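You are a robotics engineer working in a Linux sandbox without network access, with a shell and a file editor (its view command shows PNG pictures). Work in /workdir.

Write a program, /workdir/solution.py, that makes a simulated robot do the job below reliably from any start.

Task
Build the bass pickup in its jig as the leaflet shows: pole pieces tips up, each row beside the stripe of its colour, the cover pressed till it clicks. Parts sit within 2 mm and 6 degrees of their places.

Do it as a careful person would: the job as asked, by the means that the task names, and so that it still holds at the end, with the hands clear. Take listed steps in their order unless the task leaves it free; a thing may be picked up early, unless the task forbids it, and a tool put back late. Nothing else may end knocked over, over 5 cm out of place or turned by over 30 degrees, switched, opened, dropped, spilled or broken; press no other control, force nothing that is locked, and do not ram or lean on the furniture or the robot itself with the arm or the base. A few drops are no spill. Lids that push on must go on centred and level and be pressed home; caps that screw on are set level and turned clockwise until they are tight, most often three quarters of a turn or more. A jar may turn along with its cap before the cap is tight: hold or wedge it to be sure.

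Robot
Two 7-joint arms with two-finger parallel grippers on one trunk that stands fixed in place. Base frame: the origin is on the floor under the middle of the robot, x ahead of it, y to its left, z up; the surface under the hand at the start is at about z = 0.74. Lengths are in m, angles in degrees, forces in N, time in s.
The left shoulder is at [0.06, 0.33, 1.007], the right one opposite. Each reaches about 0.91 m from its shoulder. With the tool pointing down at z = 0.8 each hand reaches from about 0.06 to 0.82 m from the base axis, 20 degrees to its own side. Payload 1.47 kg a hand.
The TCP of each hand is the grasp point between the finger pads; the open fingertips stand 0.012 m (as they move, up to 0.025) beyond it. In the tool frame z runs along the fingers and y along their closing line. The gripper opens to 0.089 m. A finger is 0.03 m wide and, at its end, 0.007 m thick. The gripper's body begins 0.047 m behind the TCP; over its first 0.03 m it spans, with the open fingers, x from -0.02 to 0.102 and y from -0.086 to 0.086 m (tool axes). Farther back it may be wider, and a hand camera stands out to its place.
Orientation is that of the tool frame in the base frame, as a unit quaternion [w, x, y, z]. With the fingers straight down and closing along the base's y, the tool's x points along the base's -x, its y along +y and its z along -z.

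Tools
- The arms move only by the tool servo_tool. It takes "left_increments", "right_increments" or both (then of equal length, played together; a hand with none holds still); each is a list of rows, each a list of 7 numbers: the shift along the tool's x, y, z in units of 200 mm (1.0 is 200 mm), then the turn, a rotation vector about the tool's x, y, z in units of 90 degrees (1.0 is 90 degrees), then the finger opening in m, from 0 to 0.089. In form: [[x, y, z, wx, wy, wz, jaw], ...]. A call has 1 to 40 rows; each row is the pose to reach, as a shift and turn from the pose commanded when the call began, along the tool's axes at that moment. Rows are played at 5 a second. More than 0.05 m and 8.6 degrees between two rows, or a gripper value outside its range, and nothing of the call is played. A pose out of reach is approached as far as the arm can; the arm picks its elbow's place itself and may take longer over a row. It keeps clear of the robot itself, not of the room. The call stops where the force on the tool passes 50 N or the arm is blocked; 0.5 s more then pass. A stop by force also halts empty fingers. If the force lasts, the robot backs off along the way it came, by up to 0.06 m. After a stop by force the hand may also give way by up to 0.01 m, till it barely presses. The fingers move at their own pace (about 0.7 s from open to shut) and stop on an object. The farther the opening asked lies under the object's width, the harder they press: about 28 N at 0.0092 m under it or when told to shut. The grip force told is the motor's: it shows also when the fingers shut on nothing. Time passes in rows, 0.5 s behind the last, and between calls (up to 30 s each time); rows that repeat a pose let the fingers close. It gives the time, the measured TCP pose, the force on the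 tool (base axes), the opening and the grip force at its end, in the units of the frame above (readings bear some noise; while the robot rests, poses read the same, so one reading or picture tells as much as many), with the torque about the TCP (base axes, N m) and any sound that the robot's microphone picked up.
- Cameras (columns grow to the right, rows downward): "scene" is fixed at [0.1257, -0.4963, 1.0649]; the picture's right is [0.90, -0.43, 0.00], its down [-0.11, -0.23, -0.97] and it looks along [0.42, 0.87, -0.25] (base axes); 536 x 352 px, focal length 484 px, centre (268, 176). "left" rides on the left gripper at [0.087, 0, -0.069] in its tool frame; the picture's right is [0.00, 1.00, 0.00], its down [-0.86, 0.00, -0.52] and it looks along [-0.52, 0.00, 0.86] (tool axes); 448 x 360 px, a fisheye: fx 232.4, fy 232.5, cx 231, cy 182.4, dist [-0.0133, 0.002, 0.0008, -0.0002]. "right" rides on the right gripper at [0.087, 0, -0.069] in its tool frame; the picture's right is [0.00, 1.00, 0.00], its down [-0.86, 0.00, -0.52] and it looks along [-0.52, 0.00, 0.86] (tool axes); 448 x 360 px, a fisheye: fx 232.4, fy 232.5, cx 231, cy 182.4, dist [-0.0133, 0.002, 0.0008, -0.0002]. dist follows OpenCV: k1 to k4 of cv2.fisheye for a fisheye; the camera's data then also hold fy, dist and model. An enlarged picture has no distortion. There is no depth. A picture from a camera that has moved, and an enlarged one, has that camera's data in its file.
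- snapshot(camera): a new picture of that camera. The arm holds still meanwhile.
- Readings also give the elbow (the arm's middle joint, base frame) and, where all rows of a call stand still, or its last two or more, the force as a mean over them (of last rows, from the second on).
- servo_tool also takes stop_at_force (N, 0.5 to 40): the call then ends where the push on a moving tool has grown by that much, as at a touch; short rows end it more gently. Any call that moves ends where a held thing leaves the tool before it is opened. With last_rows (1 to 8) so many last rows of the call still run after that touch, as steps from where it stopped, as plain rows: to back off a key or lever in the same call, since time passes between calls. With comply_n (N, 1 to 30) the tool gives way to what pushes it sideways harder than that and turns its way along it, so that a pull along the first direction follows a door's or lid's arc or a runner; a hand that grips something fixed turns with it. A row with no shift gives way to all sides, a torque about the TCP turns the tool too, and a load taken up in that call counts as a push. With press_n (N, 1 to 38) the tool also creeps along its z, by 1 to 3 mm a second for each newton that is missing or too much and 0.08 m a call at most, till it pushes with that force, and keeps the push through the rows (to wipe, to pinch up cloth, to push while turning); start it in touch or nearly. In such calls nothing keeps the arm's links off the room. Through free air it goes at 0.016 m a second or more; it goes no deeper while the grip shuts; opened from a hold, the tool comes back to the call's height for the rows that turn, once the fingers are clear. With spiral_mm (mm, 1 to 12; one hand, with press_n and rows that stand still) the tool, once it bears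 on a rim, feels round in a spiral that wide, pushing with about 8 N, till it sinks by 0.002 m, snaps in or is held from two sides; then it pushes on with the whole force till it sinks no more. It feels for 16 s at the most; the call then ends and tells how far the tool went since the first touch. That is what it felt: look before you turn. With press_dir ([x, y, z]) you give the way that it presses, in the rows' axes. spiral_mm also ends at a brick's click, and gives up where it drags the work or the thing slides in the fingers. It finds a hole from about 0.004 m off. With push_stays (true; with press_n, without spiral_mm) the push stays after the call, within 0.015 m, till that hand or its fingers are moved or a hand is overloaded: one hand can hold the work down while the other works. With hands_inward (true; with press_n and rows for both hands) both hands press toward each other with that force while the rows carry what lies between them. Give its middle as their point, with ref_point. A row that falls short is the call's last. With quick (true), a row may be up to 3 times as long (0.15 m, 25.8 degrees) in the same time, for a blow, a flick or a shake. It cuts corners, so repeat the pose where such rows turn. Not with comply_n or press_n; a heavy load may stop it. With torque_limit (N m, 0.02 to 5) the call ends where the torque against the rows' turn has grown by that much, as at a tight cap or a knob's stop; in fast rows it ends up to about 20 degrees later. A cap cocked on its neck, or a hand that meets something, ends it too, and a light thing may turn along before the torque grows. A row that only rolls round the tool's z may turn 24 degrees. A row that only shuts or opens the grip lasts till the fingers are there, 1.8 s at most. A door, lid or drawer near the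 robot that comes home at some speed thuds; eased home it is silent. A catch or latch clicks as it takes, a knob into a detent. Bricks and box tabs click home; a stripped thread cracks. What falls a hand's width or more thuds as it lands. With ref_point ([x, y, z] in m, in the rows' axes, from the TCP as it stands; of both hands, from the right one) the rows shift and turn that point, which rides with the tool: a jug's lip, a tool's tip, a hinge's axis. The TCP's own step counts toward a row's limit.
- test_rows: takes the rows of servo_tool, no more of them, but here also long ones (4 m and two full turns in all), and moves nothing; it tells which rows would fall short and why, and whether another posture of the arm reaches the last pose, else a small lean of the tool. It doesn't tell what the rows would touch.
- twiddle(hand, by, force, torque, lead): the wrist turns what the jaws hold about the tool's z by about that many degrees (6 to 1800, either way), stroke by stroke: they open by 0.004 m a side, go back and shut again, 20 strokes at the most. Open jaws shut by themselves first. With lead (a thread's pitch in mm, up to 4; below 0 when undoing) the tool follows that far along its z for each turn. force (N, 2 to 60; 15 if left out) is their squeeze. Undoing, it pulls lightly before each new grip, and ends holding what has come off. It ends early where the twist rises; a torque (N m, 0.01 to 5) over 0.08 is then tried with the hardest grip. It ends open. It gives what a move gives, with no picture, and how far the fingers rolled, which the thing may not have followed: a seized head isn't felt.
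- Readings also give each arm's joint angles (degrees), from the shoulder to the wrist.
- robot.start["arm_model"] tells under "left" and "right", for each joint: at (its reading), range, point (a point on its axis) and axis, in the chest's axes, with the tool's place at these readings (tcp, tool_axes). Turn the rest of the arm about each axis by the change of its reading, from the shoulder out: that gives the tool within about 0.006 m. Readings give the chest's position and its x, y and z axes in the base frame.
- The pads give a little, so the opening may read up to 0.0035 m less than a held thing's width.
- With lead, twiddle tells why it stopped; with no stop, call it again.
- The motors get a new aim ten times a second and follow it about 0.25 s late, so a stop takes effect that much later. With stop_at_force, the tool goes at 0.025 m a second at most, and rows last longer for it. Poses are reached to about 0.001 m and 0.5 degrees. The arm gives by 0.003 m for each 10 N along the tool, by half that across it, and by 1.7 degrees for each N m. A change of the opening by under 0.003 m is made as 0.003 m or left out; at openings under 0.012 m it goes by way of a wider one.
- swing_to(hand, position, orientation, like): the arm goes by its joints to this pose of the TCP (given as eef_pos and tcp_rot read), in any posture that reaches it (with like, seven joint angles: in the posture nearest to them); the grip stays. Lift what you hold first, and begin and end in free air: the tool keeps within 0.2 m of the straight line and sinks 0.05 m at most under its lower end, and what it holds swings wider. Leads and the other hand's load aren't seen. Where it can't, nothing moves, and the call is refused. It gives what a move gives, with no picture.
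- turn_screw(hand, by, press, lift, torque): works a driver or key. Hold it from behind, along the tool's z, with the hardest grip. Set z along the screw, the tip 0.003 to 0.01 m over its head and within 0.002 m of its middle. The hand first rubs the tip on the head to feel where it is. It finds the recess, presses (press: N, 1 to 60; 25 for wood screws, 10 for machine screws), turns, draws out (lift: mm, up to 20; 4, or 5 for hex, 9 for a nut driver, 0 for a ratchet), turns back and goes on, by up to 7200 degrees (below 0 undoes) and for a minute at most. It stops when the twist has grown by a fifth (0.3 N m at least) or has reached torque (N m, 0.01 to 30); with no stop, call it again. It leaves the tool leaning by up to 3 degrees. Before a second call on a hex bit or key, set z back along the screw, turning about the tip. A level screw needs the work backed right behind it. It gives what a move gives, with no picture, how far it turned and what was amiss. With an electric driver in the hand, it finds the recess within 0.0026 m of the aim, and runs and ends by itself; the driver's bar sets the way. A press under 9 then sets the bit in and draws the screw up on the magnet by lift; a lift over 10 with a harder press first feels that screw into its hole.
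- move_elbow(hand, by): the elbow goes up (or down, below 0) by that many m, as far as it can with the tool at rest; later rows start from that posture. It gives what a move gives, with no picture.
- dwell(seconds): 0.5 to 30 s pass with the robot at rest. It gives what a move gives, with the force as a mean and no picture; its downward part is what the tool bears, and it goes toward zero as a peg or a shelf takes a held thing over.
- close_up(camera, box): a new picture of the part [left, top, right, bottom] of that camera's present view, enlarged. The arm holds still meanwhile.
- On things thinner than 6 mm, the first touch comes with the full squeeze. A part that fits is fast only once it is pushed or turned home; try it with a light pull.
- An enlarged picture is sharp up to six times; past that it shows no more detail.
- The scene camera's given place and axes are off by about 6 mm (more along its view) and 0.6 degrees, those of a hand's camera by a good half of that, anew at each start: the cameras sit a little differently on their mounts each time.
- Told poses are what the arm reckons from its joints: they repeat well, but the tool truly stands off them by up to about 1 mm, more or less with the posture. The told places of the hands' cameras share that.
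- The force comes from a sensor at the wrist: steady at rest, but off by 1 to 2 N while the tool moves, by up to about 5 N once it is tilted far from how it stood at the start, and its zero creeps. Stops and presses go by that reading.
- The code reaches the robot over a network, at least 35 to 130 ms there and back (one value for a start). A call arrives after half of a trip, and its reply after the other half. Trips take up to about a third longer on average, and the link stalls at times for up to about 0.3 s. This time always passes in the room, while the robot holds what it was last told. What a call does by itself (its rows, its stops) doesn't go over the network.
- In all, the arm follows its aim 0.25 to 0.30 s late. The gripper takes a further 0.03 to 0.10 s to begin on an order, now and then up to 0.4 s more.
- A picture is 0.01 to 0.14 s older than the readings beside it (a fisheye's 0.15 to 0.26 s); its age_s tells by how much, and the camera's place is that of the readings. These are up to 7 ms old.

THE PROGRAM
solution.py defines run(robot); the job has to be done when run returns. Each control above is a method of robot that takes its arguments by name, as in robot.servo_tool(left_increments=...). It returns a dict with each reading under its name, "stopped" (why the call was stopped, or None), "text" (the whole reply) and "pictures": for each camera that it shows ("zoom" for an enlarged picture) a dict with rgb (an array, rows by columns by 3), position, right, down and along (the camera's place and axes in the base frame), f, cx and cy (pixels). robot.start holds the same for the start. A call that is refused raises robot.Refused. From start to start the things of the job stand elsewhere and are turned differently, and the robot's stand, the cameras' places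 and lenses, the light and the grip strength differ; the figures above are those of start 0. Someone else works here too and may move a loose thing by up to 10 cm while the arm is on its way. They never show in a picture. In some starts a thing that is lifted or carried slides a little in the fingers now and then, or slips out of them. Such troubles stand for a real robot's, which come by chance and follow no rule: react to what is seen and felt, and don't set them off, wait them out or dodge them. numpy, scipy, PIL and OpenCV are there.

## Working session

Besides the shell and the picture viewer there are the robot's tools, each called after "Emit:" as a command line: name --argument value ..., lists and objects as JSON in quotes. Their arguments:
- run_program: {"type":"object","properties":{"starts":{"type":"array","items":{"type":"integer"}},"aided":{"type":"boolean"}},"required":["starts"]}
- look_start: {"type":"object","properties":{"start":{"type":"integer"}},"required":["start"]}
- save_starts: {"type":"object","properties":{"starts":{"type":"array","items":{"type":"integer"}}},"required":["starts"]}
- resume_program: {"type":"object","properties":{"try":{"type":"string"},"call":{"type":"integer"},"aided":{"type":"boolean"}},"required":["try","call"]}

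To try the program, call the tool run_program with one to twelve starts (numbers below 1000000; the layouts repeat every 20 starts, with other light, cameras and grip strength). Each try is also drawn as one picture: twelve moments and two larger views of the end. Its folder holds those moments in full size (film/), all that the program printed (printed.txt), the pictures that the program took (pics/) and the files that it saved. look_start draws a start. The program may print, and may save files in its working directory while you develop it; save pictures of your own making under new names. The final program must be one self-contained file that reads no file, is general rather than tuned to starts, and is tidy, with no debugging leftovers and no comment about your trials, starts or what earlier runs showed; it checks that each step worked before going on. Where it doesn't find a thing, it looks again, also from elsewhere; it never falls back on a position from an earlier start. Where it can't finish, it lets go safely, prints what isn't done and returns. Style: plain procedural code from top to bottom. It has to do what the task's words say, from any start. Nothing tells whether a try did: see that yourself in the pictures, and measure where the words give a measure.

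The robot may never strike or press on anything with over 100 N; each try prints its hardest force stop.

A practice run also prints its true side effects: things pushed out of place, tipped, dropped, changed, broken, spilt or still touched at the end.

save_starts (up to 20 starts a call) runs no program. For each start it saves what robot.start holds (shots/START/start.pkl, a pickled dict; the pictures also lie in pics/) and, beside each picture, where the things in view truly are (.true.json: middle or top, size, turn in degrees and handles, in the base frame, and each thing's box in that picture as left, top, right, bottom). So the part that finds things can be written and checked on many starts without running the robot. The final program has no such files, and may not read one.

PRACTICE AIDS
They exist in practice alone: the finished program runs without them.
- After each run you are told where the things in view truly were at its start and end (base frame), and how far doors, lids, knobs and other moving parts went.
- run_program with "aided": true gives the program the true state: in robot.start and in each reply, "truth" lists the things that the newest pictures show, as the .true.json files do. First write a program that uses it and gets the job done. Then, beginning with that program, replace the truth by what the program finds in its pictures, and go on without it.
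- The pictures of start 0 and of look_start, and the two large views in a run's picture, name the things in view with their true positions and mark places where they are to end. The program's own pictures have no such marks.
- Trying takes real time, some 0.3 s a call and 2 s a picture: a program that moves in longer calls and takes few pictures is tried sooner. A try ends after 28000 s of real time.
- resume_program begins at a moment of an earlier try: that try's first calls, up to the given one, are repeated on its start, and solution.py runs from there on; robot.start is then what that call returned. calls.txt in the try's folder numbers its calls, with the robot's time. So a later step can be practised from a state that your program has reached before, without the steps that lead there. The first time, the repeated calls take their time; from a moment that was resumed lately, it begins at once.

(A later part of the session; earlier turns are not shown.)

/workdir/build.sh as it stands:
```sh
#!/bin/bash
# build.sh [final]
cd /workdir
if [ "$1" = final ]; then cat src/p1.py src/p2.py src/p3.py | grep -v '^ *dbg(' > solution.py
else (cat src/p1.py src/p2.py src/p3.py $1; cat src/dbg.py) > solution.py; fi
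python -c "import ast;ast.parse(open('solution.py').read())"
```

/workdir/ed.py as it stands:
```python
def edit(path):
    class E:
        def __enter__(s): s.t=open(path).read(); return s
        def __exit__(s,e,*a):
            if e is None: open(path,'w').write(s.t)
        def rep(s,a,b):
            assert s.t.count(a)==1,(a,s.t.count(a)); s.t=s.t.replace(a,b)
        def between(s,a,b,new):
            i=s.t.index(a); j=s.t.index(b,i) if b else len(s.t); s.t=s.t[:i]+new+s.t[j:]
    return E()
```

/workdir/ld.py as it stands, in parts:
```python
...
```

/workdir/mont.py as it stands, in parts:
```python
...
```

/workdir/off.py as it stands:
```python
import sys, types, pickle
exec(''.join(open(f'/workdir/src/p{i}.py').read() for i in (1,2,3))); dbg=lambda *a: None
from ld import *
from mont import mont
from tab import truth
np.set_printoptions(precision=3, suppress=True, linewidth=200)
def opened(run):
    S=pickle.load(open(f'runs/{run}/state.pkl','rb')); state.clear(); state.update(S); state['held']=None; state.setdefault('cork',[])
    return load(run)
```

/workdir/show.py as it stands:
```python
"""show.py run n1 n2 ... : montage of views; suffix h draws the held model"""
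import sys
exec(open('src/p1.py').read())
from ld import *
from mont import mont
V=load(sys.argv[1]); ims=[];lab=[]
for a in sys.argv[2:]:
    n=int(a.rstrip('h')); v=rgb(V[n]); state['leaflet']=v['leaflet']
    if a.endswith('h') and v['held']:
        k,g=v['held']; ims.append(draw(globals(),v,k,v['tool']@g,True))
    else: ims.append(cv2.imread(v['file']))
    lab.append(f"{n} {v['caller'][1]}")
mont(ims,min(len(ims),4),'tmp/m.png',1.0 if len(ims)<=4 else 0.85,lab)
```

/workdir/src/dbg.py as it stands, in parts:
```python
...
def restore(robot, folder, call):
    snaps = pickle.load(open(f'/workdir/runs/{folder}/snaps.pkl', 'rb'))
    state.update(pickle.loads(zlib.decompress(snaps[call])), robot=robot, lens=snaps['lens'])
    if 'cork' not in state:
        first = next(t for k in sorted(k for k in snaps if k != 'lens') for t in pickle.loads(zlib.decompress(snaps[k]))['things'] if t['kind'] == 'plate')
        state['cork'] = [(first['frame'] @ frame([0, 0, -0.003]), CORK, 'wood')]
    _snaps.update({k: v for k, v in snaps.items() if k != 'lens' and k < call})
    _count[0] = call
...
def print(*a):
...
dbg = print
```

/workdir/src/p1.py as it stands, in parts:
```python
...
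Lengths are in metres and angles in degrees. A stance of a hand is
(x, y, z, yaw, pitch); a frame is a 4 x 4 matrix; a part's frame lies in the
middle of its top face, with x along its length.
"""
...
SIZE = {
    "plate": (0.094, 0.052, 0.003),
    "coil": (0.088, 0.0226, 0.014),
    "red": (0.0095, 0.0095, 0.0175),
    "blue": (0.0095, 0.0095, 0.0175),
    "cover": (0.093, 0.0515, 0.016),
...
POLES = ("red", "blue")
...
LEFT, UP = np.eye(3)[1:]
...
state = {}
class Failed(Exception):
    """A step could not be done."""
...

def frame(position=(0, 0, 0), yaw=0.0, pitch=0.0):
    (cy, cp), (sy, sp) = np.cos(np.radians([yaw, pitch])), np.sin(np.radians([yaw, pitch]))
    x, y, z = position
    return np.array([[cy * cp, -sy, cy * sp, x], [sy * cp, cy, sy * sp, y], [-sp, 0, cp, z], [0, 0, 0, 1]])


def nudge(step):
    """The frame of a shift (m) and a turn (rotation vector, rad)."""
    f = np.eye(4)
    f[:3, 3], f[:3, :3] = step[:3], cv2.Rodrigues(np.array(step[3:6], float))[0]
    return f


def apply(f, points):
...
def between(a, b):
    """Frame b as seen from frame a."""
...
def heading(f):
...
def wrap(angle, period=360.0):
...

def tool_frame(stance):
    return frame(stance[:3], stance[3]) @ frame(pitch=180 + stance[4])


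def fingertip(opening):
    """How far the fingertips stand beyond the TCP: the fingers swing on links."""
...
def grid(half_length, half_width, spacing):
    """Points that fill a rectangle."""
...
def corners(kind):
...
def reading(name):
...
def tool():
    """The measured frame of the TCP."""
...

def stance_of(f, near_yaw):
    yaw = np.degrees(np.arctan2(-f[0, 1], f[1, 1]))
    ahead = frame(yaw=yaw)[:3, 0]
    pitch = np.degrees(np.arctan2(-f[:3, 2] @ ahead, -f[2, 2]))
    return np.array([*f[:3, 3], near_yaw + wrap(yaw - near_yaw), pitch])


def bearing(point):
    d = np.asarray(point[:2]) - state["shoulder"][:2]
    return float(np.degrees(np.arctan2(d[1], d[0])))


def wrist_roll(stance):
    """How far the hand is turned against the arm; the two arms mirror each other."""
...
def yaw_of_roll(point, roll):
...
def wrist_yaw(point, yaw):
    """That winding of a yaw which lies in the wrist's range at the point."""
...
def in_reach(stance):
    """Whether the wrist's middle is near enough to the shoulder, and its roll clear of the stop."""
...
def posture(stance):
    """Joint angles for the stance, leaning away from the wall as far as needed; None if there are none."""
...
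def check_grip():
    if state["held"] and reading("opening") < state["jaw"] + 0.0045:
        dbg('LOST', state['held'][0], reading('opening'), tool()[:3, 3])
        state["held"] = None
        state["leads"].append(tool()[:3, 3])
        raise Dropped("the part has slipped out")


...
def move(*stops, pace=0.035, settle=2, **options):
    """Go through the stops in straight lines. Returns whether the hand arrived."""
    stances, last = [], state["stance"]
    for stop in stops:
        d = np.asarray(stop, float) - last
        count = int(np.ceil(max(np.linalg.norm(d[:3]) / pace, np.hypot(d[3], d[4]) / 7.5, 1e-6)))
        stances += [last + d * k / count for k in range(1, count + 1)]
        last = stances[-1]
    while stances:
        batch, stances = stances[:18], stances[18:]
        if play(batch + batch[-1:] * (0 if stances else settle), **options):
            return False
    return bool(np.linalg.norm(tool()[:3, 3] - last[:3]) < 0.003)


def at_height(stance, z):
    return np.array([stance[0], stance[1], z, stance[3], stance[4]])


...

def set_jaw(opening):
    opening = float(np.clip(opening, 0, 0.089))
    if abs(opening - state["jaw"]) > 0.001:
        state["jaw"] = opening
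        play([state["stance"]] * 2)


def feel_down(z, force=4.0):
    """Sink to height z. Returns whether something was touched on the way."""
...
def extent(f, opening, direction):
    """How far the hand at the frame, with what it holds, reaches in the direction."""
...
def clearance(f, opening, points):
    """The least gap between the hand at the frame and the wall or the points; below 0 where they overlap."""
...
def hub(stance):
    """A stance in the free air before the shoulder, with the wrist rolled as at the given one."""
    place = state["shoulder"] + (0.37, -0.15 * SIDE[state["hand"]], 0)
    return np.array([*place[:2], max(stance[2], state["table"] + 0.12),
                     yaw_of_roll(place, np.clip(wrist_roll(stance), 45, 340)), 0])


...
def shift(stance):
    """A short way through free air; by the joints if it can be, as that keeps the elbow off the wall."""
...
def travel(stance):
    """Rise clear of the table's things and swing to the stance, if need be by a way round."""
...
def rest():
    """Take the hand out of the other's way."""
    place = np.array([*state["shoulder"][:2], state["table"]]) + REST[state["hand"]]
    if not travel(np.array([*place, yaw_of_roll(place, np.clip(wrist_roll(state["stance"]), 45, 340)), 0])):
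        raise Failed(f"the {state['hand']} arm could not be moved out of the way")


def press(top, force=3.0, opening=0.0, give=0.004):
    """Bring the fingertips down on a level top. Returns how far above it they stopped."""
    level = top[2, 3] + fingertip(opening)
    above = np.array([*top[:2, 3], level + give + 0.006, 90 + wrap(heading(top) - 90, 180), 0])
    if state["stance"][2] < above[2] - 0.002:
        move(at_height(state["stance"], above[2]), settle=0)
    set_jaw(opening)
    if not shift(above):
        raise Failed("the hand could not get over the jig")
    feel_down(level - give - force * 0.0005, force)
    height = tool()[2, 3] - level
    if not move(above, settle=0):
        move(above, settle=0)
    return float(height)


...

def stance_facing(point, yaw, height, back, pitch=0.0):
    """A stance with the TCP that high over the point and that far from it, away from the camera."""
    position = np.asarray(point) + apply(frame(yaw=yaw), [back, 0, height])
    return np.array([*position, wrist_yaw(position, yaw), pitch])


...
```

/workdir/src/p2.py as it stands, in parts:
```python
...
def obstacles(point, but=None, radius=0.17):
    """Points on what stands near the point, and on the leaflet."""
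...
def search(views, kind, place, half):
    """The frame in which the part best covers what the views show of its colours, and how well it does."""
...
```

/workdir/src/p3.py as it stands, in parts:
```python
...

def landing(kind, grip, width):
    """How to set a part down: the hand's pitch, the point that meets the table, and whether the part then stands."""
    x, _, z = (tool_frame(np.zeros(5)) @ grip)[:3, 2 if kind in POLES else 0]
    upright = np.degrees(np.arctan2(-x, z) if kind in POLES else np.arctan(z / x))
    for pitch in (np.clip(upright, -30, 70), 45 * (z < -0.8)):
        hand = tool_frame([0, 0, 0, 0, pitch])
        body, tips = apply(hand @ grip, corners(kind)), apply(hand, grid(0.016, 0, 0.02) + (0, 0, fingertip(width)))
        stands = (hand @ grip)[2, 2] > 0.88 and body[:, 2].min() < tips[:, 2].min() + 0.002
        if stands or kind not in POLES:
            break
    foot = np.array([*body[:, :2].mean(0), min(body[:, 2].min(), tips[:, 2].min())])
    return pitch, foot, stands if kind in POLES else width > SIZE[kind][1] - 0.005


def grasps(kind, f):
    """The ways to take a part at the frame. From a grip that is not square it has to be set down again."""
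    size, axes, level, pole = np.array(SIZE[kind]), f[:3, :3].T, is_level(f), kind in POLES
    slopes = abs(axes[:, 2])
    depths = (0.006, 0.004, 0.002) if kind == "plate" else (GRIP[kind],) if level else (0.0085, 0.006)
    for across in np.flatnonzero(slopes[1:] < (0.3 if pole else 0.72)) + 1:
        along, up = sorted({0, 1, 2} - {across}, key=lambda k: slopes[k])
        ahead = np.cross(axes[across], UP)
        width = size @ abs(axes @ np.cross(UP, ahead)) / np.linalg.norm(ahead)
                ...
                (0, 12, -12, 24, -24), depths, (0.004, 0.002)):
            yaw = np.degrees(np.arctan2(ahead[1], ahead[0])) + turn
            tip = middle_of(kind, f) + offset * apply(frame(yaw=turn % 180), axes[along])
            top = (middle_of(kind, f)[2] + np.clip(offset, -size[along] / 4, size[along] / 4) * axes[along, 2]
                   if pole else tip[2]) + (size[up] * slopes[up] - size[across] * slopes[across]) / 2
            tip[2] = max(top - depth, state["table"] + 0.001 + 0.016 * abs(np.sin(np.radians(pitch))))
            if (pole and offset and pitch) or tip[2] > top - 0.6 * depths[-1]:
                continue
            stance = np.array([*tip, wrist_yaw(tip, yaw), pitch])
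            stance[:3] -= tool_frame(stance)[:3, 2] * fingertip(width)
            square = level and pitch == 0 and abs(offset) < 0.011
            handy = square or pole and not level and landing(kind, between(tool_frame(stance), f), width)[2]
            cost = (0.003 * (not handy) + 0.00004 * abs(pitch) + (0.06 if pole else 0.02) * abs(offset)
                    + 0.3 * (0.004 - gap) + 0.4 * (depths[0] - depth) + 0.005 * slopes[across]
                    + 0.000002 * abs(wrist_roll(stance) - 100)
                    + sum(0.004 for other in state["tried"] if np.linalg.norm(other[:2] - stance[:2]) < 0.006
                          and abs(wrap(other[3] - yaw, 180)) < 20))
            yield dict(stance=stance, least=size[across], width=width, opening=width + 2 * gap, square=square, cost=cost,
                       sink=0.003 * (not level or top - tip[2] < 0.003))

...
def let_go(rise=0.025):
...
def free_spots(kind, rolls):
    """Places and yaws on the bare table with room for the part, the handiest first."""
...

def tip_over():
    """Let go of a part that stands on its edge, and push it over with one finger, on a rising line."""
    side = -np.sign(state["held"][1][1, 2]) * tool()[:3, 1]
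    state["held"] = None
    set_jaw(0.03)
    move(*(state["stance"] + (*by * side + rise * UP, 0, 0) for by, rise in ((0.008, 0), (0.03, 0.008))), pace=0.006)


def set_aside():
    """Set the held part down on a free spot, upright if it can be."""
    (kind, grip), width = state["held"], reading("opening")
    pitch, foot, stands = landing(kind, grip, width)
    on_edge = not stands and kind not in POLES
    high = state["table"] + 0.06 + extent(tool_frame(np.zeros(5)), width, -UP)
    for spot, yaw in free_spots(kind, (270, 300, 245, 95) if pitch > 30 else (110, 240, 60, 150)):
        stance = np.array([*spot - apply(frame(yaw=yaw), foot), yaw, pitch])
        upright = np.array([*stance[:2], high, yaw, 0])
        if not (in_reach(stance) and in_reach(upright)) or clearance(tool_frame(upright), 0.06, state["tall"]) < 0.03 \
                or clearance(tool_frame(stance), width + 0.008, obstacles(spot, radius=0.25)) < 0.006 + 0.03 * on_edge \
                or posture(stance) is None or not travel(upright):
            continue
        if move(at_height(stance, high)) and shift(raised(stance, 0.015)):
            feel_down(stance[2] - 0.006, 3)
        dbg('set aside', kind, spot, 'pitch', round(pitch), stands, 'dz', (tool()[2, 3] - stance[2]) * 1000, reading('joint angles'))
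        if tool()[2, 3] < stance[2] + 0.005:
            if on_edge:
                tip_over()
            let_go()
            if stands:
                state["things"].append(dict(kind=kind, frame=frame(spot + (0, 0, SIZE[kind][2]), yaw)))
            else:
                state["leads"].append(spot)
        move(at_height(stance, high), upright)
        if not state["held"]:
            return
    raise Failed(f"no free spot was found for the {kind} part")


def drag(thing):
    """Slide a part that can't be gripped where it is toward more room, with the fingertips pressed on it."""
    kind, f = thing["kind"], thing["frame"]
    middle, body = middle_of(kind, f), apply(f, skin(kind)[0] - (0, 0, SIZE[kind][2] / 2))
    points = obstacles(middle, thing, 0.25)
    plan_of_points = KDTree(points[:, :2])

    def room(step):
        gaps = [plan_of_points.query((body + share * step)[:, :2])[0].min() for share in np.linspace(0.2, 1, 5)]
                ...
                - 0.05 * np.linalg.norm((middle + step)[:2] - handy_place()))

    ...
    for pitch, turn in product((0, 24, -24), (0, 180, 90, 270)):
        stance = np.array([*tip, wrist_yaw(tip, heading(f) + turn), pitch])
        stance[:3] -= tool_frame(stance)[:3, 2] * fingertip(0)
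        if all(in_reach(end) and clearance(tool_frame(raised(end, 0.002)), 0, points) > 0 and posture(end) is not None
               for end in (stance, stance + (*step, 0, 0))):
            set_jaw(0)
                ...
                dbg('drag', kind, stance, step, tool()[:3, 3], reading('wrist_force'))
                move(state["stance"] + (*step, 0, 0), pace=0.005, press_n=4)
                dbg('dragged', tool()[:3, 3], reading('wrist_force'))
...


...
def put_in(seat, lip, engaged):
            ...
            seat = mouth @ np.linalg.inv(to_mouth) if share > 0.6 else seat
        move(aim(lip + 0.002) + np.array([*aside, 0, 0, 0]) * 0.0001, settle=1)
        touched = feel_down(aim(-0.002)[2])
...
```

Emit:
resume_program --try "035_start7" --call 248 --aided true

```text
start 7: the program crashed; ended at 2074 s after 1261 calls; force stops 0; side effects: none; picture: runs/036_start7/film.png
truly, at the start (base frame, m): brass base plate middle [0.504, 0.373, 0.757], turned -69.0 degrees; pickup coil middle [0.385, 0.179, 0.747], turned -39.0 degrees; pickup coil middle [0.641, 0.067, 0.747], turned -98.0 degrees; red-tipped pole piece middle [0.408, 0.088, 0.749], turned -54.0 degrees; blue-tipped pole piece middle [0.363, 0.009, 0.749], turned -133.0 degrees; blue-tipped pole piece middle [0.383, -0.036, 0.749], turned 37.0 degrees; red-tipped pole piece middle [0.435, -0.125, 0.749], turned 110.0 degrees; blue-tipped pole piece middle [0.613, 0.176, 0.749], turned -101.0 degrees; red-tipped pole piece middle [0.517, 0.015, 0.749], turned -130.0 degrees; red-tipped pole piece middle [0.599, -0.098, 0.749], turned -138.0 degrees; blue-tipped pole piece middle [0.634, -0.111, 0.749], turned -132.0 degrees; eight-hole pickup cover middle [0.569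, 0.012, 0.748], turned -86.0 degrees; white power lead middle [0.416, -0.21, 0.742]; white power plug middle [0.527, -0.186, 0.745], turned 90.0 degrees; white power plug middle [0.527, -0.234, 0.745], turned 90.0 degrees; magnet block middle [0.448, 0.0, 0.745], turned -90.0 degrees
truly, at the end (base frame, m): brass base plate middle [0.528, 0.17, 0.765], turned -90.0 degrees; pickup coil middle [0.382, 0.174, 0.751], turned 85.0 degrees; pickup coil middle [0.517, 0.17, 0.77], turned -90.0 degrees; red-tipped pole piece middle [0.408, 0.088, 0.749], turned -54.0 degrees; blue-tipped pole piece middle [0.363, 0.009, 0.749], turned -133.0 degrees; blue-tipped pole piece middle [0.383, -0.036, 0.749], turned 37.0 degrees; red-tipped pole piece middle [0.435, -0.125, 0.749], turned 110.0 degrees; red-tipped pole piece middle [0.517, 0.015, 0.749], turned -130.0 degrees; red-tipped pole piece middle [0.599, -0.098, 0.749], turned -138.0 degrees; blue-tipped pole piece middle [0.634, -0.111, 0.749], turned -132.0 degrees; eight-hole pickup cover middle [0.569, 0.012, 0.748], turned -86.0 degrees; magnet block middle [0.448, 0.0, 0.745], turned -90.0 degrees; small cork block middle [0.504, 0.373, 0.746], turned -69.0 degrees; yellow patch lead middle [0.406, -0.32, 0.743]; yellow patch plug middle [0.517, -0.344, 0.747], turned 90.0 degrees; yellow patch plug middle [0.517, -0.296, 0.747], turned 90.0 degrees
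Traceback (most recent call last):
  File "solution.py", line 1664, in run
    _run(_Robot(robot))
    ~~~~^^^^^^^^^^^^^^^
  File "solution.py", line 1568, in run
    install("coil", plate @ frame([0, ROW[POLES[len(state['built']) - 1]], SIZE["coil"][2]]), 0.008, 0.006)
    ~~~~~~~^^^^^^^^^^^^^^^^^^^^^^^^^^^^^^^^^^^^^^^^^^^^^^^^^^^^^^^^^^^^^^^^^^^^^^^^^^^^^^^^^^^^^^^^^^^^^^^^
  File "solution.py", line 1508, in install
    fetch(kind)
    ~~~~~^^^^^^
  File "solution.py", line 1403, in fetch
    raise Failed(f"no {kind} part could be found and taken")
<run_path>.Failed: no coil part could be found and taken
```

Emit:
resume_program --try "035_start14" --call 55 --aided true

```text
start 14: the program ran to its end; ended at 258 s after 143 calls; force stops 0; side effects: none; picture: runs/037_start14/film.png
truly, at the start (base frame, m): brass base plate middle [0.636, 0.434, 0.757], turned -90.0 degrees; pickup coil middle [0.639, 0.535, 0.747], turned 144.0 degrees; pickup coil middle [0.481, 0.356, 0.747], turned 79.0 degrees; red-tipped pole piece middle [0.508, 0.235, 0.749], turned 155.0 degrees; blue-tipped pole piece middle [0.407, 0.107, 0.749], turned -91.0 degrees; blue-tipped pole piece middle [0.56, 0.005, 0.749], turned 44.0 degrees; red-tipped pole piece middle [0.394, 0.158, 0.749], turned -32.0 degrees; blue-tipped pole piece middle [0.385, 0.275, 0.749], turned 174.0 degrees; red-tipped pole piece middle [0.599, 0.13, 0.749], turned -24.0 degrees; red-tipped pole piece middle [0.48, 0.086, 0.754], turned -170.0 degrees; blue-tipped pole piece middle [0.492, -0.042, 0.749], turned -50.0 degrees; eight-hole pickup cover middle [0.621, 0.052, 0.748], turned -84.0 degrees; white power lead middle [0.466, -0.11, 0.742]; magnet block middle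 [0.498, 0.1, 0.745], turned -90.0 degrees; white power plug middle [0.577, -0.086, 0.745], turned 90.0 degrees; yellow patch lead middle [0.456, -0.22, 0.743]
truly, at the end (base frame, m): brass base plate middle [0.578, 0.27, 0.765], turned -90.0 degrees; pickup coil middle [0.639, 0.535, 0.747], turned 144.0 degrees; pickup coil middle [0.481, 0.356, 0.747], turned 79.0 degrees; red-tipped pole piece middle [0.508, 0.235, 0.749], turned 155.0 degrees; blue-tipped pole piece middle [0.407, 0.107, 0.749], turned -91.0 degrees; blue-tipped pole piece middle [0.56, 0.005, 0.749], turned 44.0 degrees; red-tipped pole piece middle [0.394, 0.158, 0.749], turned -32.0 degrees; blue-tipped pole piece middle [0.385, 0.275, 0.749], turned 174.0 degrees; red-tipped pole piece middle [0.599, 0.13, 0.749], turned -24.0 degrees; red-tipped pole piece middle [0.48, 0.086, 0.754], turned -170.0 degrees; blue-tipped pole piece middle [0.492, -0.042, 0.749], turned -50.0 degrees; eight-hole pickup cover middle [0.621, 0.052, 0.748], turned -84.0 degrees; magnet block middle [0.498, 0.1, 0.745], turned -90.0 degrees; small cork block middle [0.637, 0.434, 0.746], turned -91.0 degrees; yellow patch lead middle [0.456, -0.22, 0.743]; white power plug middle [0.577, -0.305, 0.745], turned 90.0 degrees
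```

```bash
cd /workdir && python dg.py 037 170 | head -20; python dg.py 036 170 | head -24; sed -n '/set aside/,+9p' runs/036_start7/log.txt | head -12 | cut -c1-200
```

```text
== 037_start14
  [104s v8 c84] hunt fit [651.6 434.3 754.2] tilt 0 yaw -93 TRUE err [-0.4 0.3 -2.8] tilt 0 yaw -93.0
  [113s v8 c90] LOST plate 0.042 [0.651 0.434 0.775]
  [151s v16 c120] hunt fit [664. 433.6 750.9] tilt 20 yaw -90 TRUE err [-2. 0.6 -3.1] tilt 19 yaw -90.0
  [151s v16 c120] NO GRASP plate [0.664 0.433 0.752]
  [163s v16 c124] drag plate [ 0.664 0.433 0.781 269.830 0. ] [ 0.027 -0.075 -0. ] [0.664 0.433 0.777] [0.1, 0.3, 0.8]
  [167s v16 c125] dragged [0.692 0.359 0.767 ] [-0.5, 1.9, 4.3]
  [206s v24 c154] hunt fit [688.2 381.1 742.7] tilt 0 yaw -88 TRUE err [-0.8 0.1 -2.3] tilt 0 yaw -88.0
  [226s v25 c166] held plate 0.003 change [ 0.117 1.156 -1.673] [ 1.437 -1.457 0.821] share 0.93
  [229s v26 c170] held plate 0.003 change [-0.314 -0.232 -0.62 ] [ 1.036 -0.704 -0.225] share 0.93
  [232s v26 c172] down plate 1 touched True left 2.04 xy [-0.287 0.450] F [-0.7, 0.7, -0.4]
  [235s v27 c176] down plate 2 touched True left 1.63 xy [-0.349 0.497] F [-0.1, -0.1, -0.8]
  [238s v28 c180] down plate 3 touched True left 1.61 xy [-0.046 -0.730] F [-0.9, 0.4, -0.8]
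  [242s v29 c184] down plate 4 touched True left 2.0 xy [0.435 0.210] F [-0.7, 0.6, -0.4]
  [245s v30 c188] down plate 5 touched True left 0.28 xy [-0.467 0.184] F [0.0, 0.3, 0.0]
  [254s v31 c197] DONE
  [258s v31 c198] real 230 views 31
== 036_start7
  [349s v8 c274] hunt fit [609.7 174.3 752.2] tilt 90 yaw -96 TRUE err [-0.3 0.3 1.2] tilt 90 yaw -95.0
  [367s v8 c286] set aside coil [0.404 0.172 0.740] pitch 0 False dz -0.298 [95.9, 14.9, -71.9, 148.5, 28.7, 30.0, -95.3]
  [406s v16 c316] hunt fit [390.7 168.4 752.3] tilt 89 yaw -70 TRUE err [ 0.7 -2.6 1.3] tilt 90 yaw -69.0
  [423s v16 c328] set aside coil [0.404 0.172 0.740] pitch 0 False dz 0.298 [96.2, 15.6, -67.7, 146.7, 28.4, 30.4, -90.3]
  [463s v24 c358] hunt fit [381.6 175.9 752.4] tilt 89 yaw -95 TRUE err [-0.4 -0.1 1.4] tilt 90 yaw -95.0
  [480s v24 c370] set aside coil [0.404 0.22 0.740] pitch 0 False dz 0.398 [98.3, 14.3, -76.5, 150.0, 28.7, 29.9, -51.0]
  [520s v32 c400] hunt fit [421.4 233.1 752.2] tilt 90 yaw -48 TRUE err [ 1.4 -1.9 1.2] tilt 90 yaw -48.0
  [537s v32 c412] set aside coil [0.404 0.172 0.740] pitch 0 False dz 0.199 [95.8, 15.8, -67.5, 146.5, 29.6, 30.6, -91.6]
  [578s v40 c442] hunt fit [426.7 170. 752.4] tilt 90 yaw -95 TRUE err [-0.3 -1. 1.4] tilt 90 yaw -95.0
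  [597s v40 c454] set aside coil [0.404 0.22 0.740] pitch 0 False dz 0.301 [99.6, 15.3, -77.3, 150.2, 30.3, 29.8, 38.2]
  [639s v48 c484] hunt fit [387.2 234.1 752.6] tilt 89 yaw 42 TRUE err [-0.8 -0.9 1.6] tilt 90 yaw 42.0
  [656s v48 c496] set aside coil [0.404 0.172 0.740] pitch -1 False dz 0.801 [96.4, 15.6, -67.9, 146.5, 27.5, 30.8, -89.4]
  [697s v56 c526] hunt fit [425.7 174.7 752.4] tilt 88 yaw -95 TRUE err [-0.3 1.7 1.4] tilt 90 yaw 86.0
  [716s v56 c538] set aside coil [0.404 0.22 0.740] pitch 0 False dz 0.204 [99.2, 15.5, -77.1, 149.9, 31.2, 30.5, 37.2]
  [758s v64 c568] hunt fit [395.2 230.9 752.6] tilt 89 yaw -138 TRUE err [ 0.2 -0.1 1.6] tilt 90 yaw -138.0
  [775s v64 c580] set aside coil [0.404 0.172 0.740] pitch -1 False dz 1.001 [96.4, 15.2, -67.9, 146.7, 26.9, 30.5, -88.9]
  [815s v72 c610] hunt fit [425.2 171.8 752.2] tilt 89 yaw -94 TRUE err [0.2 1.8 1.2] tilt 90 yaw -94.0
  [834s v72 c622] set aside coil [0.404 0.22 0.740] pitch 0 False dz 0.398 [99.4, 15.4, -77.2, 149.9, 30.5, 30.3, 38.1]
  [875s v80 c652] hunt fit [390.1 236.5 752.3] tilt 90 yaw 43 TRUE err [ 0.1 -1.5 1.3] tilt 90 yaw 42.0
  [893s v80 c664] set aside coil [0.404 0.172 0.740] pitch 0 False dz 0.999 [96.4, 15.3, -68.0, 146.7, 28.1, 30.6, -90.3]
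  [933s v88 c694] hunt fit [425.5 170.8 752.3] tilt 89 yaw -95 TRUE err [-0.5 -0.2 1.3] tilt 90 yaw 85.0
  [952s v88 c706] set aside coil [0.404 0.22 0.740] pitch 0 False dz 0.099 [99.5, 15.6, -77.3, 150.0, 31.1, 30.1, 37.5]
  [994s v96 c736] hunt fit [388.4 236. 752.3] tilt 89 yaw -138 TRUE err [-0.6 -0. 1.3] tilt 90 yaw -138.0
[367s v8 c286] set aside coil [0.404  0.172  0.7407] pitch 0 False dz -0.29810592830181726 [95.9, 14.9, -71.9, 148.5, 28.7, 30.0, -95.3]
[367s v8 c287]     servo_tool [0.4066, 0.2034, 0.7765] stopped: None J [96.0, 14.9, -71.9, 148.5, 28.7, 30.1, -95.3] F [0.3, 0.3, -0.1] []
[368s v8 c288]     servo_tool [0.3766, 0.2061, 0.7846] stopped: None J [122.6, 12.9, -96.9, 154.4, 25.9, 29.9, -91.8] F [0.4, 0.3, 0.0] []
[370s v8 c289]     servo_tool [0.3766, 0.2063, 0.7846] stopped: None J [122.6, 12.9, -96.9, 154.4, 25.9, 29.9, -91.8] F [0.4, 0.3, -0.2] []
[371s v8 c290]     servo_tool [0.377, 0.2059, 0.8095] stopped: None J [133.8, 19.2, -108.4, 153.3, 30.8, 37.1, -95.6] F [0.3, 0.3, -0.1] []
[372s v8 c291]     servo_tool [0.4061, 0.2038, 0.8366] stopped: None J [129.4, 18.9, -108.0, 146.9, 26.8, 42.6, -94.5] F [0.3, 0.1, -0.3] []
[373s v8 c292]     servo_tool [0.4061, 0.2038, 0.8366] stopped: None J [129.5, 18.9, -108.0, 146.9, 26.8, 42.5, -94.5] F [0.4, 0.1, -0.3] []
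[374s v8 c292] route 1 [ 0.341   0.202   0.8907 90.      0.    ] J [ 167.   32. -143.  154.   23.   55.  -84.]
[374s v8 c293]     swing_to [0.3404, 0.2017, 0.8907] stopped: None J [162.7, 34.4, -138.7, 154.2, 26.8, 55.9, -87.3] F [0.3, 0.3, -0.1] []
[376s v8 c294]     dwell [0.3407, 0.2017, 0.8907] stopped: None J [162.6, 34.2, -138.6, 154.1, 26.7, 56.0, -87.3] F [0.4, 0.2, -0.1] []
[423s v16 c328] set aside coil [0.404  0.172  0.7407] pitch 0 False dz 0.29871012179250034 [96.2, 15.6, -67.7, 146.7, 28.4, 30.4, -90.3]
[423s v16 c329]     servo_tool [0.4044, 0.1716, 0.7771] stopped: None J [96.2, 15.6, -67.7, 146.7, 28.3, 30.5, -90.3] F [0.1, 0.2, -0.1] []
```

```bash
cd /workdir && grep "way \|held\|down\|gripped\|felt\|inspect" runs/037_start14/log.txt | cut -c1-210; python - <<'E'
exec(open('off.py').read())
V=opened('037_start14')
for n in range(24,31):
    v=V[n]; T=[t for t in v['truth'] if t['name'].startswith('brass')][0]; print(n,v['caller'][1],T['centre'],T['yaw'],T['tilt'],T['foot_top_z'],v['tool'][:3,3]*1000,round(v['opening'],4))
print(state['jig'][:3,3]*1000,heading(state['jig']),state['pad_middle'])
import timeit
print(timeit.timeit(lambda:Rotation.from_euler("ZXY",[1,2,3],degrees=True).as_matrix(),number=2000)/2000, timeit.timeit(lambda:frame((1,2,3),3,4),number=2000)/2000)
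E
python show.py 037_start14 24h 25h 28h 29h
```

```text
[104s v8 c84] way stance [ 0.6516  0.4343  0.776  86.8031  0.    ] least 0.052 width 0.052 opening 0.06 square 1.0 cost 0.0016 sink 0.003 gap 0.0234 merit 0.0034
[206s v24 c154] way stance [ 0.6885  0.3711  0.7641 91.5554  0.    ] least 0.052 width 0.052 opening 0.06 square 1.0 cost 0.0002 sink 0.003 gap -0.0009 merit -0.0011
[219s v24 c160] gripped 0.0519 25.5 dz -1.5236008044010596
[226s v25 c166] held plate 0.003 change [ 0.1174  1.1566 -1.6739] [ 1.4372 -1.4575  0.8219] share 0.93
[228s v25 c168] down plate 0 touched True left 3.26 xy [-0.0252 -0.1688] F [-1.0, 0.4, 0.2]
[229s v26 c170] held plate 0.003 change [-0.3142 -0.2326 -0.62  ] [ 1.036  -0.7046 -0.2259] share 0.93
[232s v26 c172] down plate 1 touched True left 2.04 xy [-0.287   0.4505] F [-0.7, 0.7, -0.4]
[233s v27 c174] held plate 0 change [-0.5469  0.0057 -0.0124] [ 0.0001 -0.     -0.35  ] share 0.93
[235s v27 c176] down plate 2 touched True left 1.63 xy [-0.3492  0.4974] F [-0.1, -0.1, -0.8]
[236s v28 c178] held plate 0 change [ 0.071  -0.0953 -0.0143] [ 0.0001 -0.      0.0419] share 0.91
[238s v28 c180] down plate 3 touched True left 1.61 xy [-0.0468 -0.7307] F [-0.9, 0.4, -0.8]
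[240s v29 c182] held plate 0 change [ 0.1407 -0.0835 -0.0131] [ 0.0001 -0.     -0.0061] share 0.91
[242s v29 c184] down plate 4 touched True left 2.0 xy [0.4354 0.2101] F [-0.7, 0.6, -0.4]
[243s v30 c186] held plate 0 change [-0.0249 -0.1123 -0.0161] [ 0.0001 -0.0001 -0.0913] share 0.93
[245s v30 c188] down plate 5 touched True left 0.28 xy [-0.4676  0.1843] F [0.0, 0.3, 0.0]
[252s v30 c194] plate felt -0.4
[254s v31 c197] inspect plate [-0.0109 -0.2853 -0.    ] -0.29 coloured 1.0 share 0.8
24 measure_held [0.577, 0.269, 0.777] -90.0 0 [0.771, 0.782] [577.1 260.2 793.8] 0.0519
25 measure_held [0.579, 0.269, 0.778] -91.0 0 [0.772, 0.784] [578.6 259.9 795.4] 0.0519
26 measure_held [0.578, 0.27, 0.779] -91.0 0 [0.773, 0.785] [577.9 260.4 796.3] 0.0519
27 measure_held [0.579, 0.271, 0.779] -90.0 0 [0.774, 0.785] [578.6 261.6 796.7] 0.0519
28 measure_held [0.579, 0.27, 0.78] -90.0 0 [0.774, 0.785] [578.8 261.  797. ] 0.0519
29 measure_held [0.578, 0.271, 0.779] -90.0 0 [0.774, 0.785] [577.7 261.6 796.6] 0.0519
30 inspect [0.578, 0.27, 0.765] -90.0 0 [0.76, 0.771] [577.3 310.6 837.9] 0.0
[577.415 270.537 753.232] -89.87825866828162 0.0008323928271856667
8.000564499525354e-06 4.327844499130151e-06
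```

View /workdir/tmp/m.png

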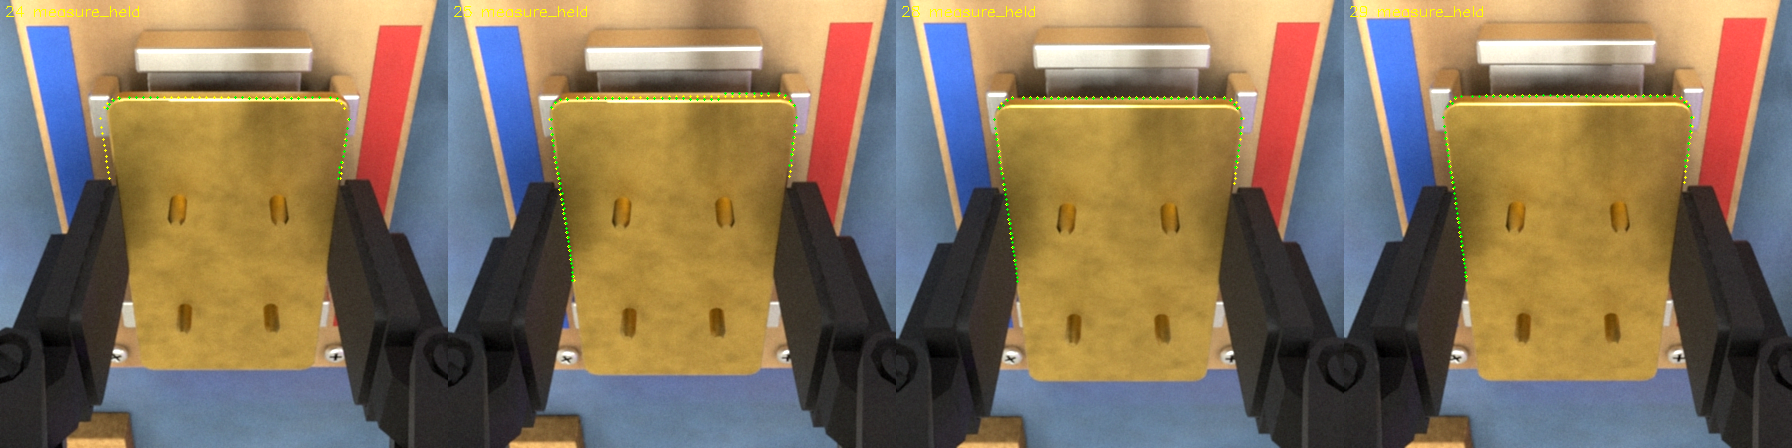

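```bash
cd /workdir && python - <<'E'
import glob,re,collections
for f in sorted(glob.glob('runs/029*/log.txt')+glob.glob('runs/03[0125]*/log.txt')):
    L=open(f).read().split('\n'); s=[]
    held=[re.sub(r'\s+',' ',l.split('held plate')[1]) for l in L if 'held plate' in l and 'change' in l]
    ok=collections.defaultdict(list)
    for l in L:
        m=re.search(r'down (\w+) (\d) touched \w+ left (-?[\d.]+)',l)
        if m and float(m[3])<dict(plate=1.5,coil=6,red=9,blue=9,cover=3)[m[1]]: ok[m[1][:2] if m[1]!='cover' else 'cv'].append(m[2])
    print(f[5:-8].replace('start',''),' '.join(k+''.join(v) for k,v in ok.items()),re.sub(r'(\.\d)\d+',r'\1',held[0])[:70] if held else '')
E
```

```text
029_0 pl0 co00 re0000 bl0030 cv0  0 change [-0.3 -1.0 0.0] [-0.0 -0.0 0.0] share 0.9
029_1 pl0 co00 re1000 bl0020 cv0  0 change [-0.4 -0.9 -0.6] [-0.0 0.0 -0.1] share 0.8
029_2 pl0 co00 re0001 bl0000 cv2  0 change [ 0.2 0.0 -0.1] [ 0. -0.0 -0.1 ] share 0.8
029_3 pl0 co00 re0000 bl0000 cv0  0.0 change [ 0.9 -0.8 -0.4] [-1.2 0.4 -0.7] share 0.9
029_4 pl0 co00 re0010 bl0010 cv0  0.0 change [ 0.8 0.0 -1.4 ] [-0.9 0.3 -0.3] share 0.9
029_5 pl0 co01 re0012 bl0000 cv0  0 change [ 0.0 -0.9 -0.3] [-0.0 0.0 -0.1] share 0.9
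030_10 pl0 co00 re3000 bl0010 cv0  0 change [-0.1 -0.0 -0.4] [-0. -0.0 0.1 ] share 0.9
030_11 pl0 co00 re0000 bl0000 cv1  0 change [-0.0 0.7 -0.1] [ 0.1 -0.0 0.4] share 0.9
030_12 pl1 co00 re0300 bl0000 cv0  0 change [-0.0 -0.8 -0.5] [-0.0 -0.0 0.1] share 0.8
030_6 pl0 co00 re0010 bl0003 cv0  0 change [ 0.0 -1.0 -0.2] [-0.0 -0.0 -0.3] share 0.8
030_7 pl0 co00 re0000 bl0000 cv0  0 change [-0.3 0.6 -0.1] [ 0.0 -0. 0.2] share 0.8
030_8 pl0  0 change [-0.1 -0.9 0.1 ] [-0.0 -0.0 -0.3] share 0.9
030_9 pl0 co00 re0020 bl0002 cv0  0 change [ 0.2 -0.6 -0.3] [-0.0 -0.0 -0.0] share 0.8
031_13 pl0 co00 re0000 bl0000 cv0  0 change [ 0.0 0.6 -0.7] [0.0 0. 0.3] share 0.9
031_14 pl0 co00 re0000 bl0030 cv0  0 change [ 0.1 0.0 -0.0] [-0. -0.0 -0.0] share 0.9
031_15 pl0 co00 re0100 bl0000 cv0  0.0 change [ 0.9 -0.2 -1.8] [-0.6 0.2 -0.0] share 0.9
031_17 pl0 co00 re0000 bl0000 cv0  0 change [ 0.0 0.0 -0.5] [-0. -0.0 -0.2] share 0.8
031_18 pl0 co00 re0000 bl0100 cv0  0 change [0.2 0.0 0.2] [-0. -0.0 -0.0 ] share 0.9
031_8 pl0 co00 re0000 bl0000 cv0  0 change [ 0.9 -0.7 -0.3] [-0.0 0. 0.0] share 0.9
032_12  
032_16 co0 re0130 bl00 
032_3 pl0 co0 re00 bl100  0.0 change [ 0.0 0.1 -0.8] [ 0.2 -0.7 0.2] share 0.9
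032_6 pl0 co00 re000 bl0501  0 change [-0.2 -0.9 -0.4] [-0. -0. -0.2] share 0.9
035_11 co0 
035_14  
035_2  
035_7  
035_9  
```

```bash
cd /workdir && python - <<'E'
from ed import edit
with edit('src/p1.py') as e:
    e.rep('''(x, y, z, yaw, pitch); a frame is a 4 x 4 matrix; a part's frame lies in the
middle of its top face, with x along its length.''','''(x, y, z, yaw, pitch, lean); a frame is a 4 x 4 matrix; a part's frame lies in
the middle of its top face, with x along its length.''')
    e.between('''def frame(position''','''def nudge''','''def frame(position=(0, 0, 0), yaw=0.0, pitch=0.0, lean=0.0):
    f = np.eye(4)
    f[:3, 3], f[:3, :3] = position, Rotation.from_euler("ZXY", [yaw, lean, pitch], degrees=True).as_matrix()
    return f


''')
    e.rep('''def tool_frame(stance):
    return frame(stance[:3], stance[3]) @ frame(pitch=180 + stance[4])
''','''def stance_at(position=(0, 0, 0), yaw=0.0, pitch=0.0, lean=0.0):
    return np.array([*position, yaw, pitch, lean], float)


def stance_of(f, near_yaw):
    yaw, lean, pitch = Rotation.from_matrix(f[:3, :3]).as_euler("ZXY", degrees=True)
    return stance_at(f[:3, 3], near_yaw + wrap(yaw - near_yaw), wrap(pitch - 180), lean * (abs(lean) > 3))


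def tool_frame(stance):
    return frame(stance[:3], stance[3], 180 + stance[4], stance[5])


def raised(stance, by):
    return stance + stance_at(by * UP)


def at_height(stance, z):
    return raised(stance, z - stance[2])
''')
    e.between('''def stance_of(f, near_yaw):
    yaw = np.degrees''','''def bearing''','')
    e.between('''def at_height(stance, z):
    return np.array''','''def set_jaw''','')
    e.rep('np.hypot(d[3], d[4]) / 7.5','np.linalg.norm(d[3:]) / 7.5')
    e.rep('''    return np.array([*place[:2], max(stance[2], state["table"] + 0.12),
                     yaw_of_roll(place, np.clip(wrist_roll(stance), 45, 340)), 0])
''','''    place[2] = max(stance[2], state["table"] + 0.12)
    return stance_at(place, yaw_of_roll(place, np.clip(wrist_roll(stance), 45, 340)))
''')
    e.rep('''np.array([*place, yaw_of_roll(place, np.clip(wrist_roll(state["stance"]), 45, 340)), 0])''','''stance_at(place, yaw_of_roll(place, np.clip(wrist_roll(state["stance"]), 45, 340)))''')
    e.rep('''np.array([*top[:2, 3], level + give + 0.006, 90 + wrap(heading(top) - 90, 180), 0])''','''stance_at([*top[:2, 3], level + give + 0.006], 90 + wrap(heading(top) - 90, 180))''')
    e.rep('''def stance_facing(point, yaw, height, back, pitch=0.0):''','''def stance_facing(point, yaw, height, back):''')
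    e.rep('''np.array([*position, wrist_yaw(position, yaw), pitch])''','''stance_at(position, wrist_yaw(position, yaw))''')
with edit('src/p3.py') as e:
    e.between('def landing','def grasps','''def landing(kind, grip, width):
    """How to set a part down: the hand's stance over the origin, and whether the part then stands upright.

    A flat part that is held on its edge is leaned past its balance, so that it settles with its top up.
    """
    x, _, z = (tool_frame(stance_at()) @ grip)[:3, 2 if kind in POLES else 0]
    upright = np.degrees(np.arctan2(-x, z) if kind in POLES else np.arctan(z / x))
    lean = 45 * np.sign(grip[1, 2]) if width < SIZE[kind][1] - 0.005 and kind not in POLES else 0
    for pitch in (np.clip(upright, -30, 70), 45 * (z < -0.8)):
        hand = tool_frame(stance_at(pitch=pitch, lean=lean))
        body, tips = apply(hand @ grip, corners(kind)), apply(hand, grid(0.016, 0, 0.02) + (0, 0, fingertip(width)))
        stands = kind not in POLES or (hand @ grip)[2, 2] > 0.88 and body[:, 2].min() < tips[:, 2].min() + 0.002
        if stands:
            break
    return stance_at([*-body[:, :2].mean(0), -min(body[:, 2].min(), tips[:, 2].min())], 0, pitch, lean), stands


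''')
    e.rep('''np.array([*tip, wrist_yaw(tip, yaw), pitch])''','''stance_at(tip, wrist_yaw(tip, yaw), pitch)''')
    e.rep('''f), width)[2]''','''f), width)[1]''')
    e.rep('''    state["held"] = None
    set_jaw(max(reading("opening") + 0.007, 0.0155))
    move(raised(state["stance"], rise), settle=0)
''','''    stance, state["held"] = state["stance"], None
    set_jaw(max(reading("opening") + 0.007, 0.0155))
    move(stance + stance_at(rise * frame(yaw=stance[3], lean=stance[5])[:3, 2]), settle=0)
''')
    e.between('def tip_over','def drag','''def set_aside():
    """Set the held part down on a free spot, upright if it can be."""
    (kind, grip), width = state["held"], reading("opening")
    down, stands = landing(kind, grip, width)
    high = state["table"] + 0.06 + extent(tool_frame(stance_at()), width, -UP)
    for spot, yaw in free_spots(kind, (270, 300, 245, 95) if down[4] > 30 else (110, 240, 60, 150)):
        stance = stance_at(apply(frame(spot, yaw), down[:3]), yaw, *down[4:])
        upright = stance_at([*stance[:2], high], yaw)
        if not (in_reach(stance) and in_reach(upright)) or clearance(tool_frame(upright), 0.06, state["tall"]) < 0.03 \\
                or clearance(tool_frame(stance), width + 0.008, obstacles(spot, radius=0.25)) < 0.006 \\
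                or posture(stance) is None or not travel(upright):
            continue
        if move(at_height(stance, high)) and shift(raised(stance, 0.015)):
            feel_down(stance[2] - 0.006, 3)
        dbg('set aside', kind, spot, stance[3:].round(), stands, 'dz', (tool()[2, 3] - stance[2]) * 1000, reading('joint angles'))
        if tool()[2, 3] < stance[2] + 0.005:
            let_go()
            if stands:
                state["things"].append(dict(kind=kind, frame=frame(spot + (0, 0, SIZE[kind][2]), yaw)))
            else:
                state["leads"].append(spot)
        move(at_height(state["stance"], high), upright)
        if not state["held"]:
            return
    raise Failed(f"no free spot was found for the {kind} part")


''')
    e.rep('''np.array([*tip, wrist_yaw(tip, heading(f) + turn), pitch])''','''stance_at(tip, wrist_yaw(tip, heading(f) + turn), pitch)''')
    e.rep('''stance + (*step, 0, 0))):''','''stance + stance_at(step))):''')
    e.rep('''state["stance"] + (*step, 0, 0), pace''','''state["stance"] + stance_at(step), pace''')
    e.rep('''np.array([*aside, 0, 0, 0]) * 0.0001''','''stance_at([*aside, 0]) * 0.0001''')
with edit('src/dbg.py') as e:
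    e.rep('''    if 'cork' not in state:''','''    pad = lambda s: np.array([*s, 0][:6], float)
    state.update(stance=pad(state['stance']), tried=[pad(s) for s in state['tried']])
    if 'cork' not in state:''')
E
grep -n "np.array(\[\*\|np.zeros(5)\|, 0, 0)" src/p[123].py | cut -c1-150; ./build.sh src/t8.py
```

```text
src/p1.py:68:def frame(position=(0, 0, 0), yaw=0.0, pitch=0.0, lean=0.0):
src/p1.py:102:def stance_at(position=(0, 0, 0), yaw=0.0, pitch=0.0, lean=0.0):
src/p1.py:103:    return np.array([*position, yaw, pitch, lean], float)
src/p1.py:219:        return np.array([*(f - goal)[:3].ravel() * 10, *0.01 * (angles - np.clip(angles, low, high)),
src/p1.py:426:    place = np.array([*state["shoulder"][:2], state["table"]]) + REST[state["hand"]]
src/p1.py:754:        if not travel(stance_facing(jig[:3, 3] + (aside, 0, 0), yaw, height, back)):
src/p2.py:81:            cap = np.array([*centre, state["table"] + 0.016])
src/p2.py:144:            tiles += [(look(frame(middle + (dx, 0, 0)), 0.17, 0.17), middle + (dx, 0, 0)) for dx in (-0.11, 0.11)]
src/p2.py:319:    place, sides = np.array([*place[:2], state["table"] + 0.01]), [(90, -1), (90, 1), (270, 1), (270, -1)]
src/p2.py:323:                 if travel(viewpoint(place + (0.45 * side * height, 0, 0), yaw, height, 0.03))]
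src/p3.py:213:    tip = np.array([*middle[:2], body[np.linalg.norm((body - middle)[:, :2], axis=1) < 0.016, 2].max()])
```

Emit:
resume_program --try "035_start7" --call 248 --aided true

```text
start 7: the program ran to its end; ended at 406 s after 69 calls; force stops 0; side effects: none; picture: runs/038_start7/film.png
truly, at the start (base frame, m): brass base plate middle [0.504, 0.373, 0.757], turned -69.0 degrees; pickup coil middle [0.385, 0.179, 0.747], turned -39.0 degrees; pickup coil middle [0.641, 0.067, 0.747], turned -98.0 degrees; red-tipped pole piece middle [0.408, 0.088, 0.749], turned -54.0 degrees; blue-tipped pole piece middle [0.363, 0.009, 0.749], turned -133.0 degrees; blue-tipped pole piece middle [0.383, -0.036, 0.749], turned 37.0 degrees; red-tipped pole piece middle [0.435, -0.125, 0.749], turned 110.0 degrees; blue-tipped pole piece middle [0.613, 0.176, 0.749], turned -101.0 degrees; red-tipped pole piece middle [0.517, 0.015, 0.749], turned -130.0 degrees; red-tipped pole piece middle [0.599, -0.098, 0.749], turned -138.0 degrees; blue-tipped pole piece middle [0.634, -0.111, 0.749], turned -132.0 degrees; eight-hole pickup cover middle [0.569, 0.012, 0.748], turned -86.0 degrees; white power lead middle [0.416, -0.21, 0.742]; white power plug middle [0.527, -0.186, 0.745], turned 90.0 degrees; white power plug middle [0.527, -0.234, 0.745], turned 90.0 degrees; magnet block middle [0.448, 0.0, 0.745], turned -90.0 degrees
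truly, at the end (base frame, m): brass base plate middle [0.529, 0.17, 0.765], turned -90.0 degrees; pickup coil middle [0.54, 0.17, 0.77], turned -91.0 degrees; pickup coil middle [0.517, 0.17, 0.77], turned -90.0 degrees; red-tipped pole piece middle [0.408, 0.088, 0.749], turned -54.0 degrees; blue-tipped pole piece middle [0.363, 0.009, 0.749], turned -133.0 degrees; blue-tipped pole piece middle [0.383, -0.036, 0.749], turned 37.0 degrees; red-tipped pole piece middle [0.435, -0.125, 0.749], turned 110.0 degrees; blue-tipped pole piece middle [0.63, 0.175, 0.745], turned -96.0 degrees; red-tipped pole piece middle [0.517, 0.015, 0.749], turned -130.0 degrees; red-tipped pole piece middle [0.599, -0.098, 0.749], turned -138.0 degrees; blue-tipped pole piece middle [0.634, -0.111, 0.749], turned -132.0 degrees; eight-hole pickup cover middle [0.569, 0.012, 0.748], turned -86.0 degrees; small cork block middle [0.504, 0.373, 0.746], turned -69.0 degrees; yellow patch lead middle [0.406, -0.32, 0.743]; yellow patch plug middle [0.517, -0.344, 0.747], turned 90.0 degrees; yellow patch plug middle [0.517, -0.296, 0.747], turned 90.0 degrees
```

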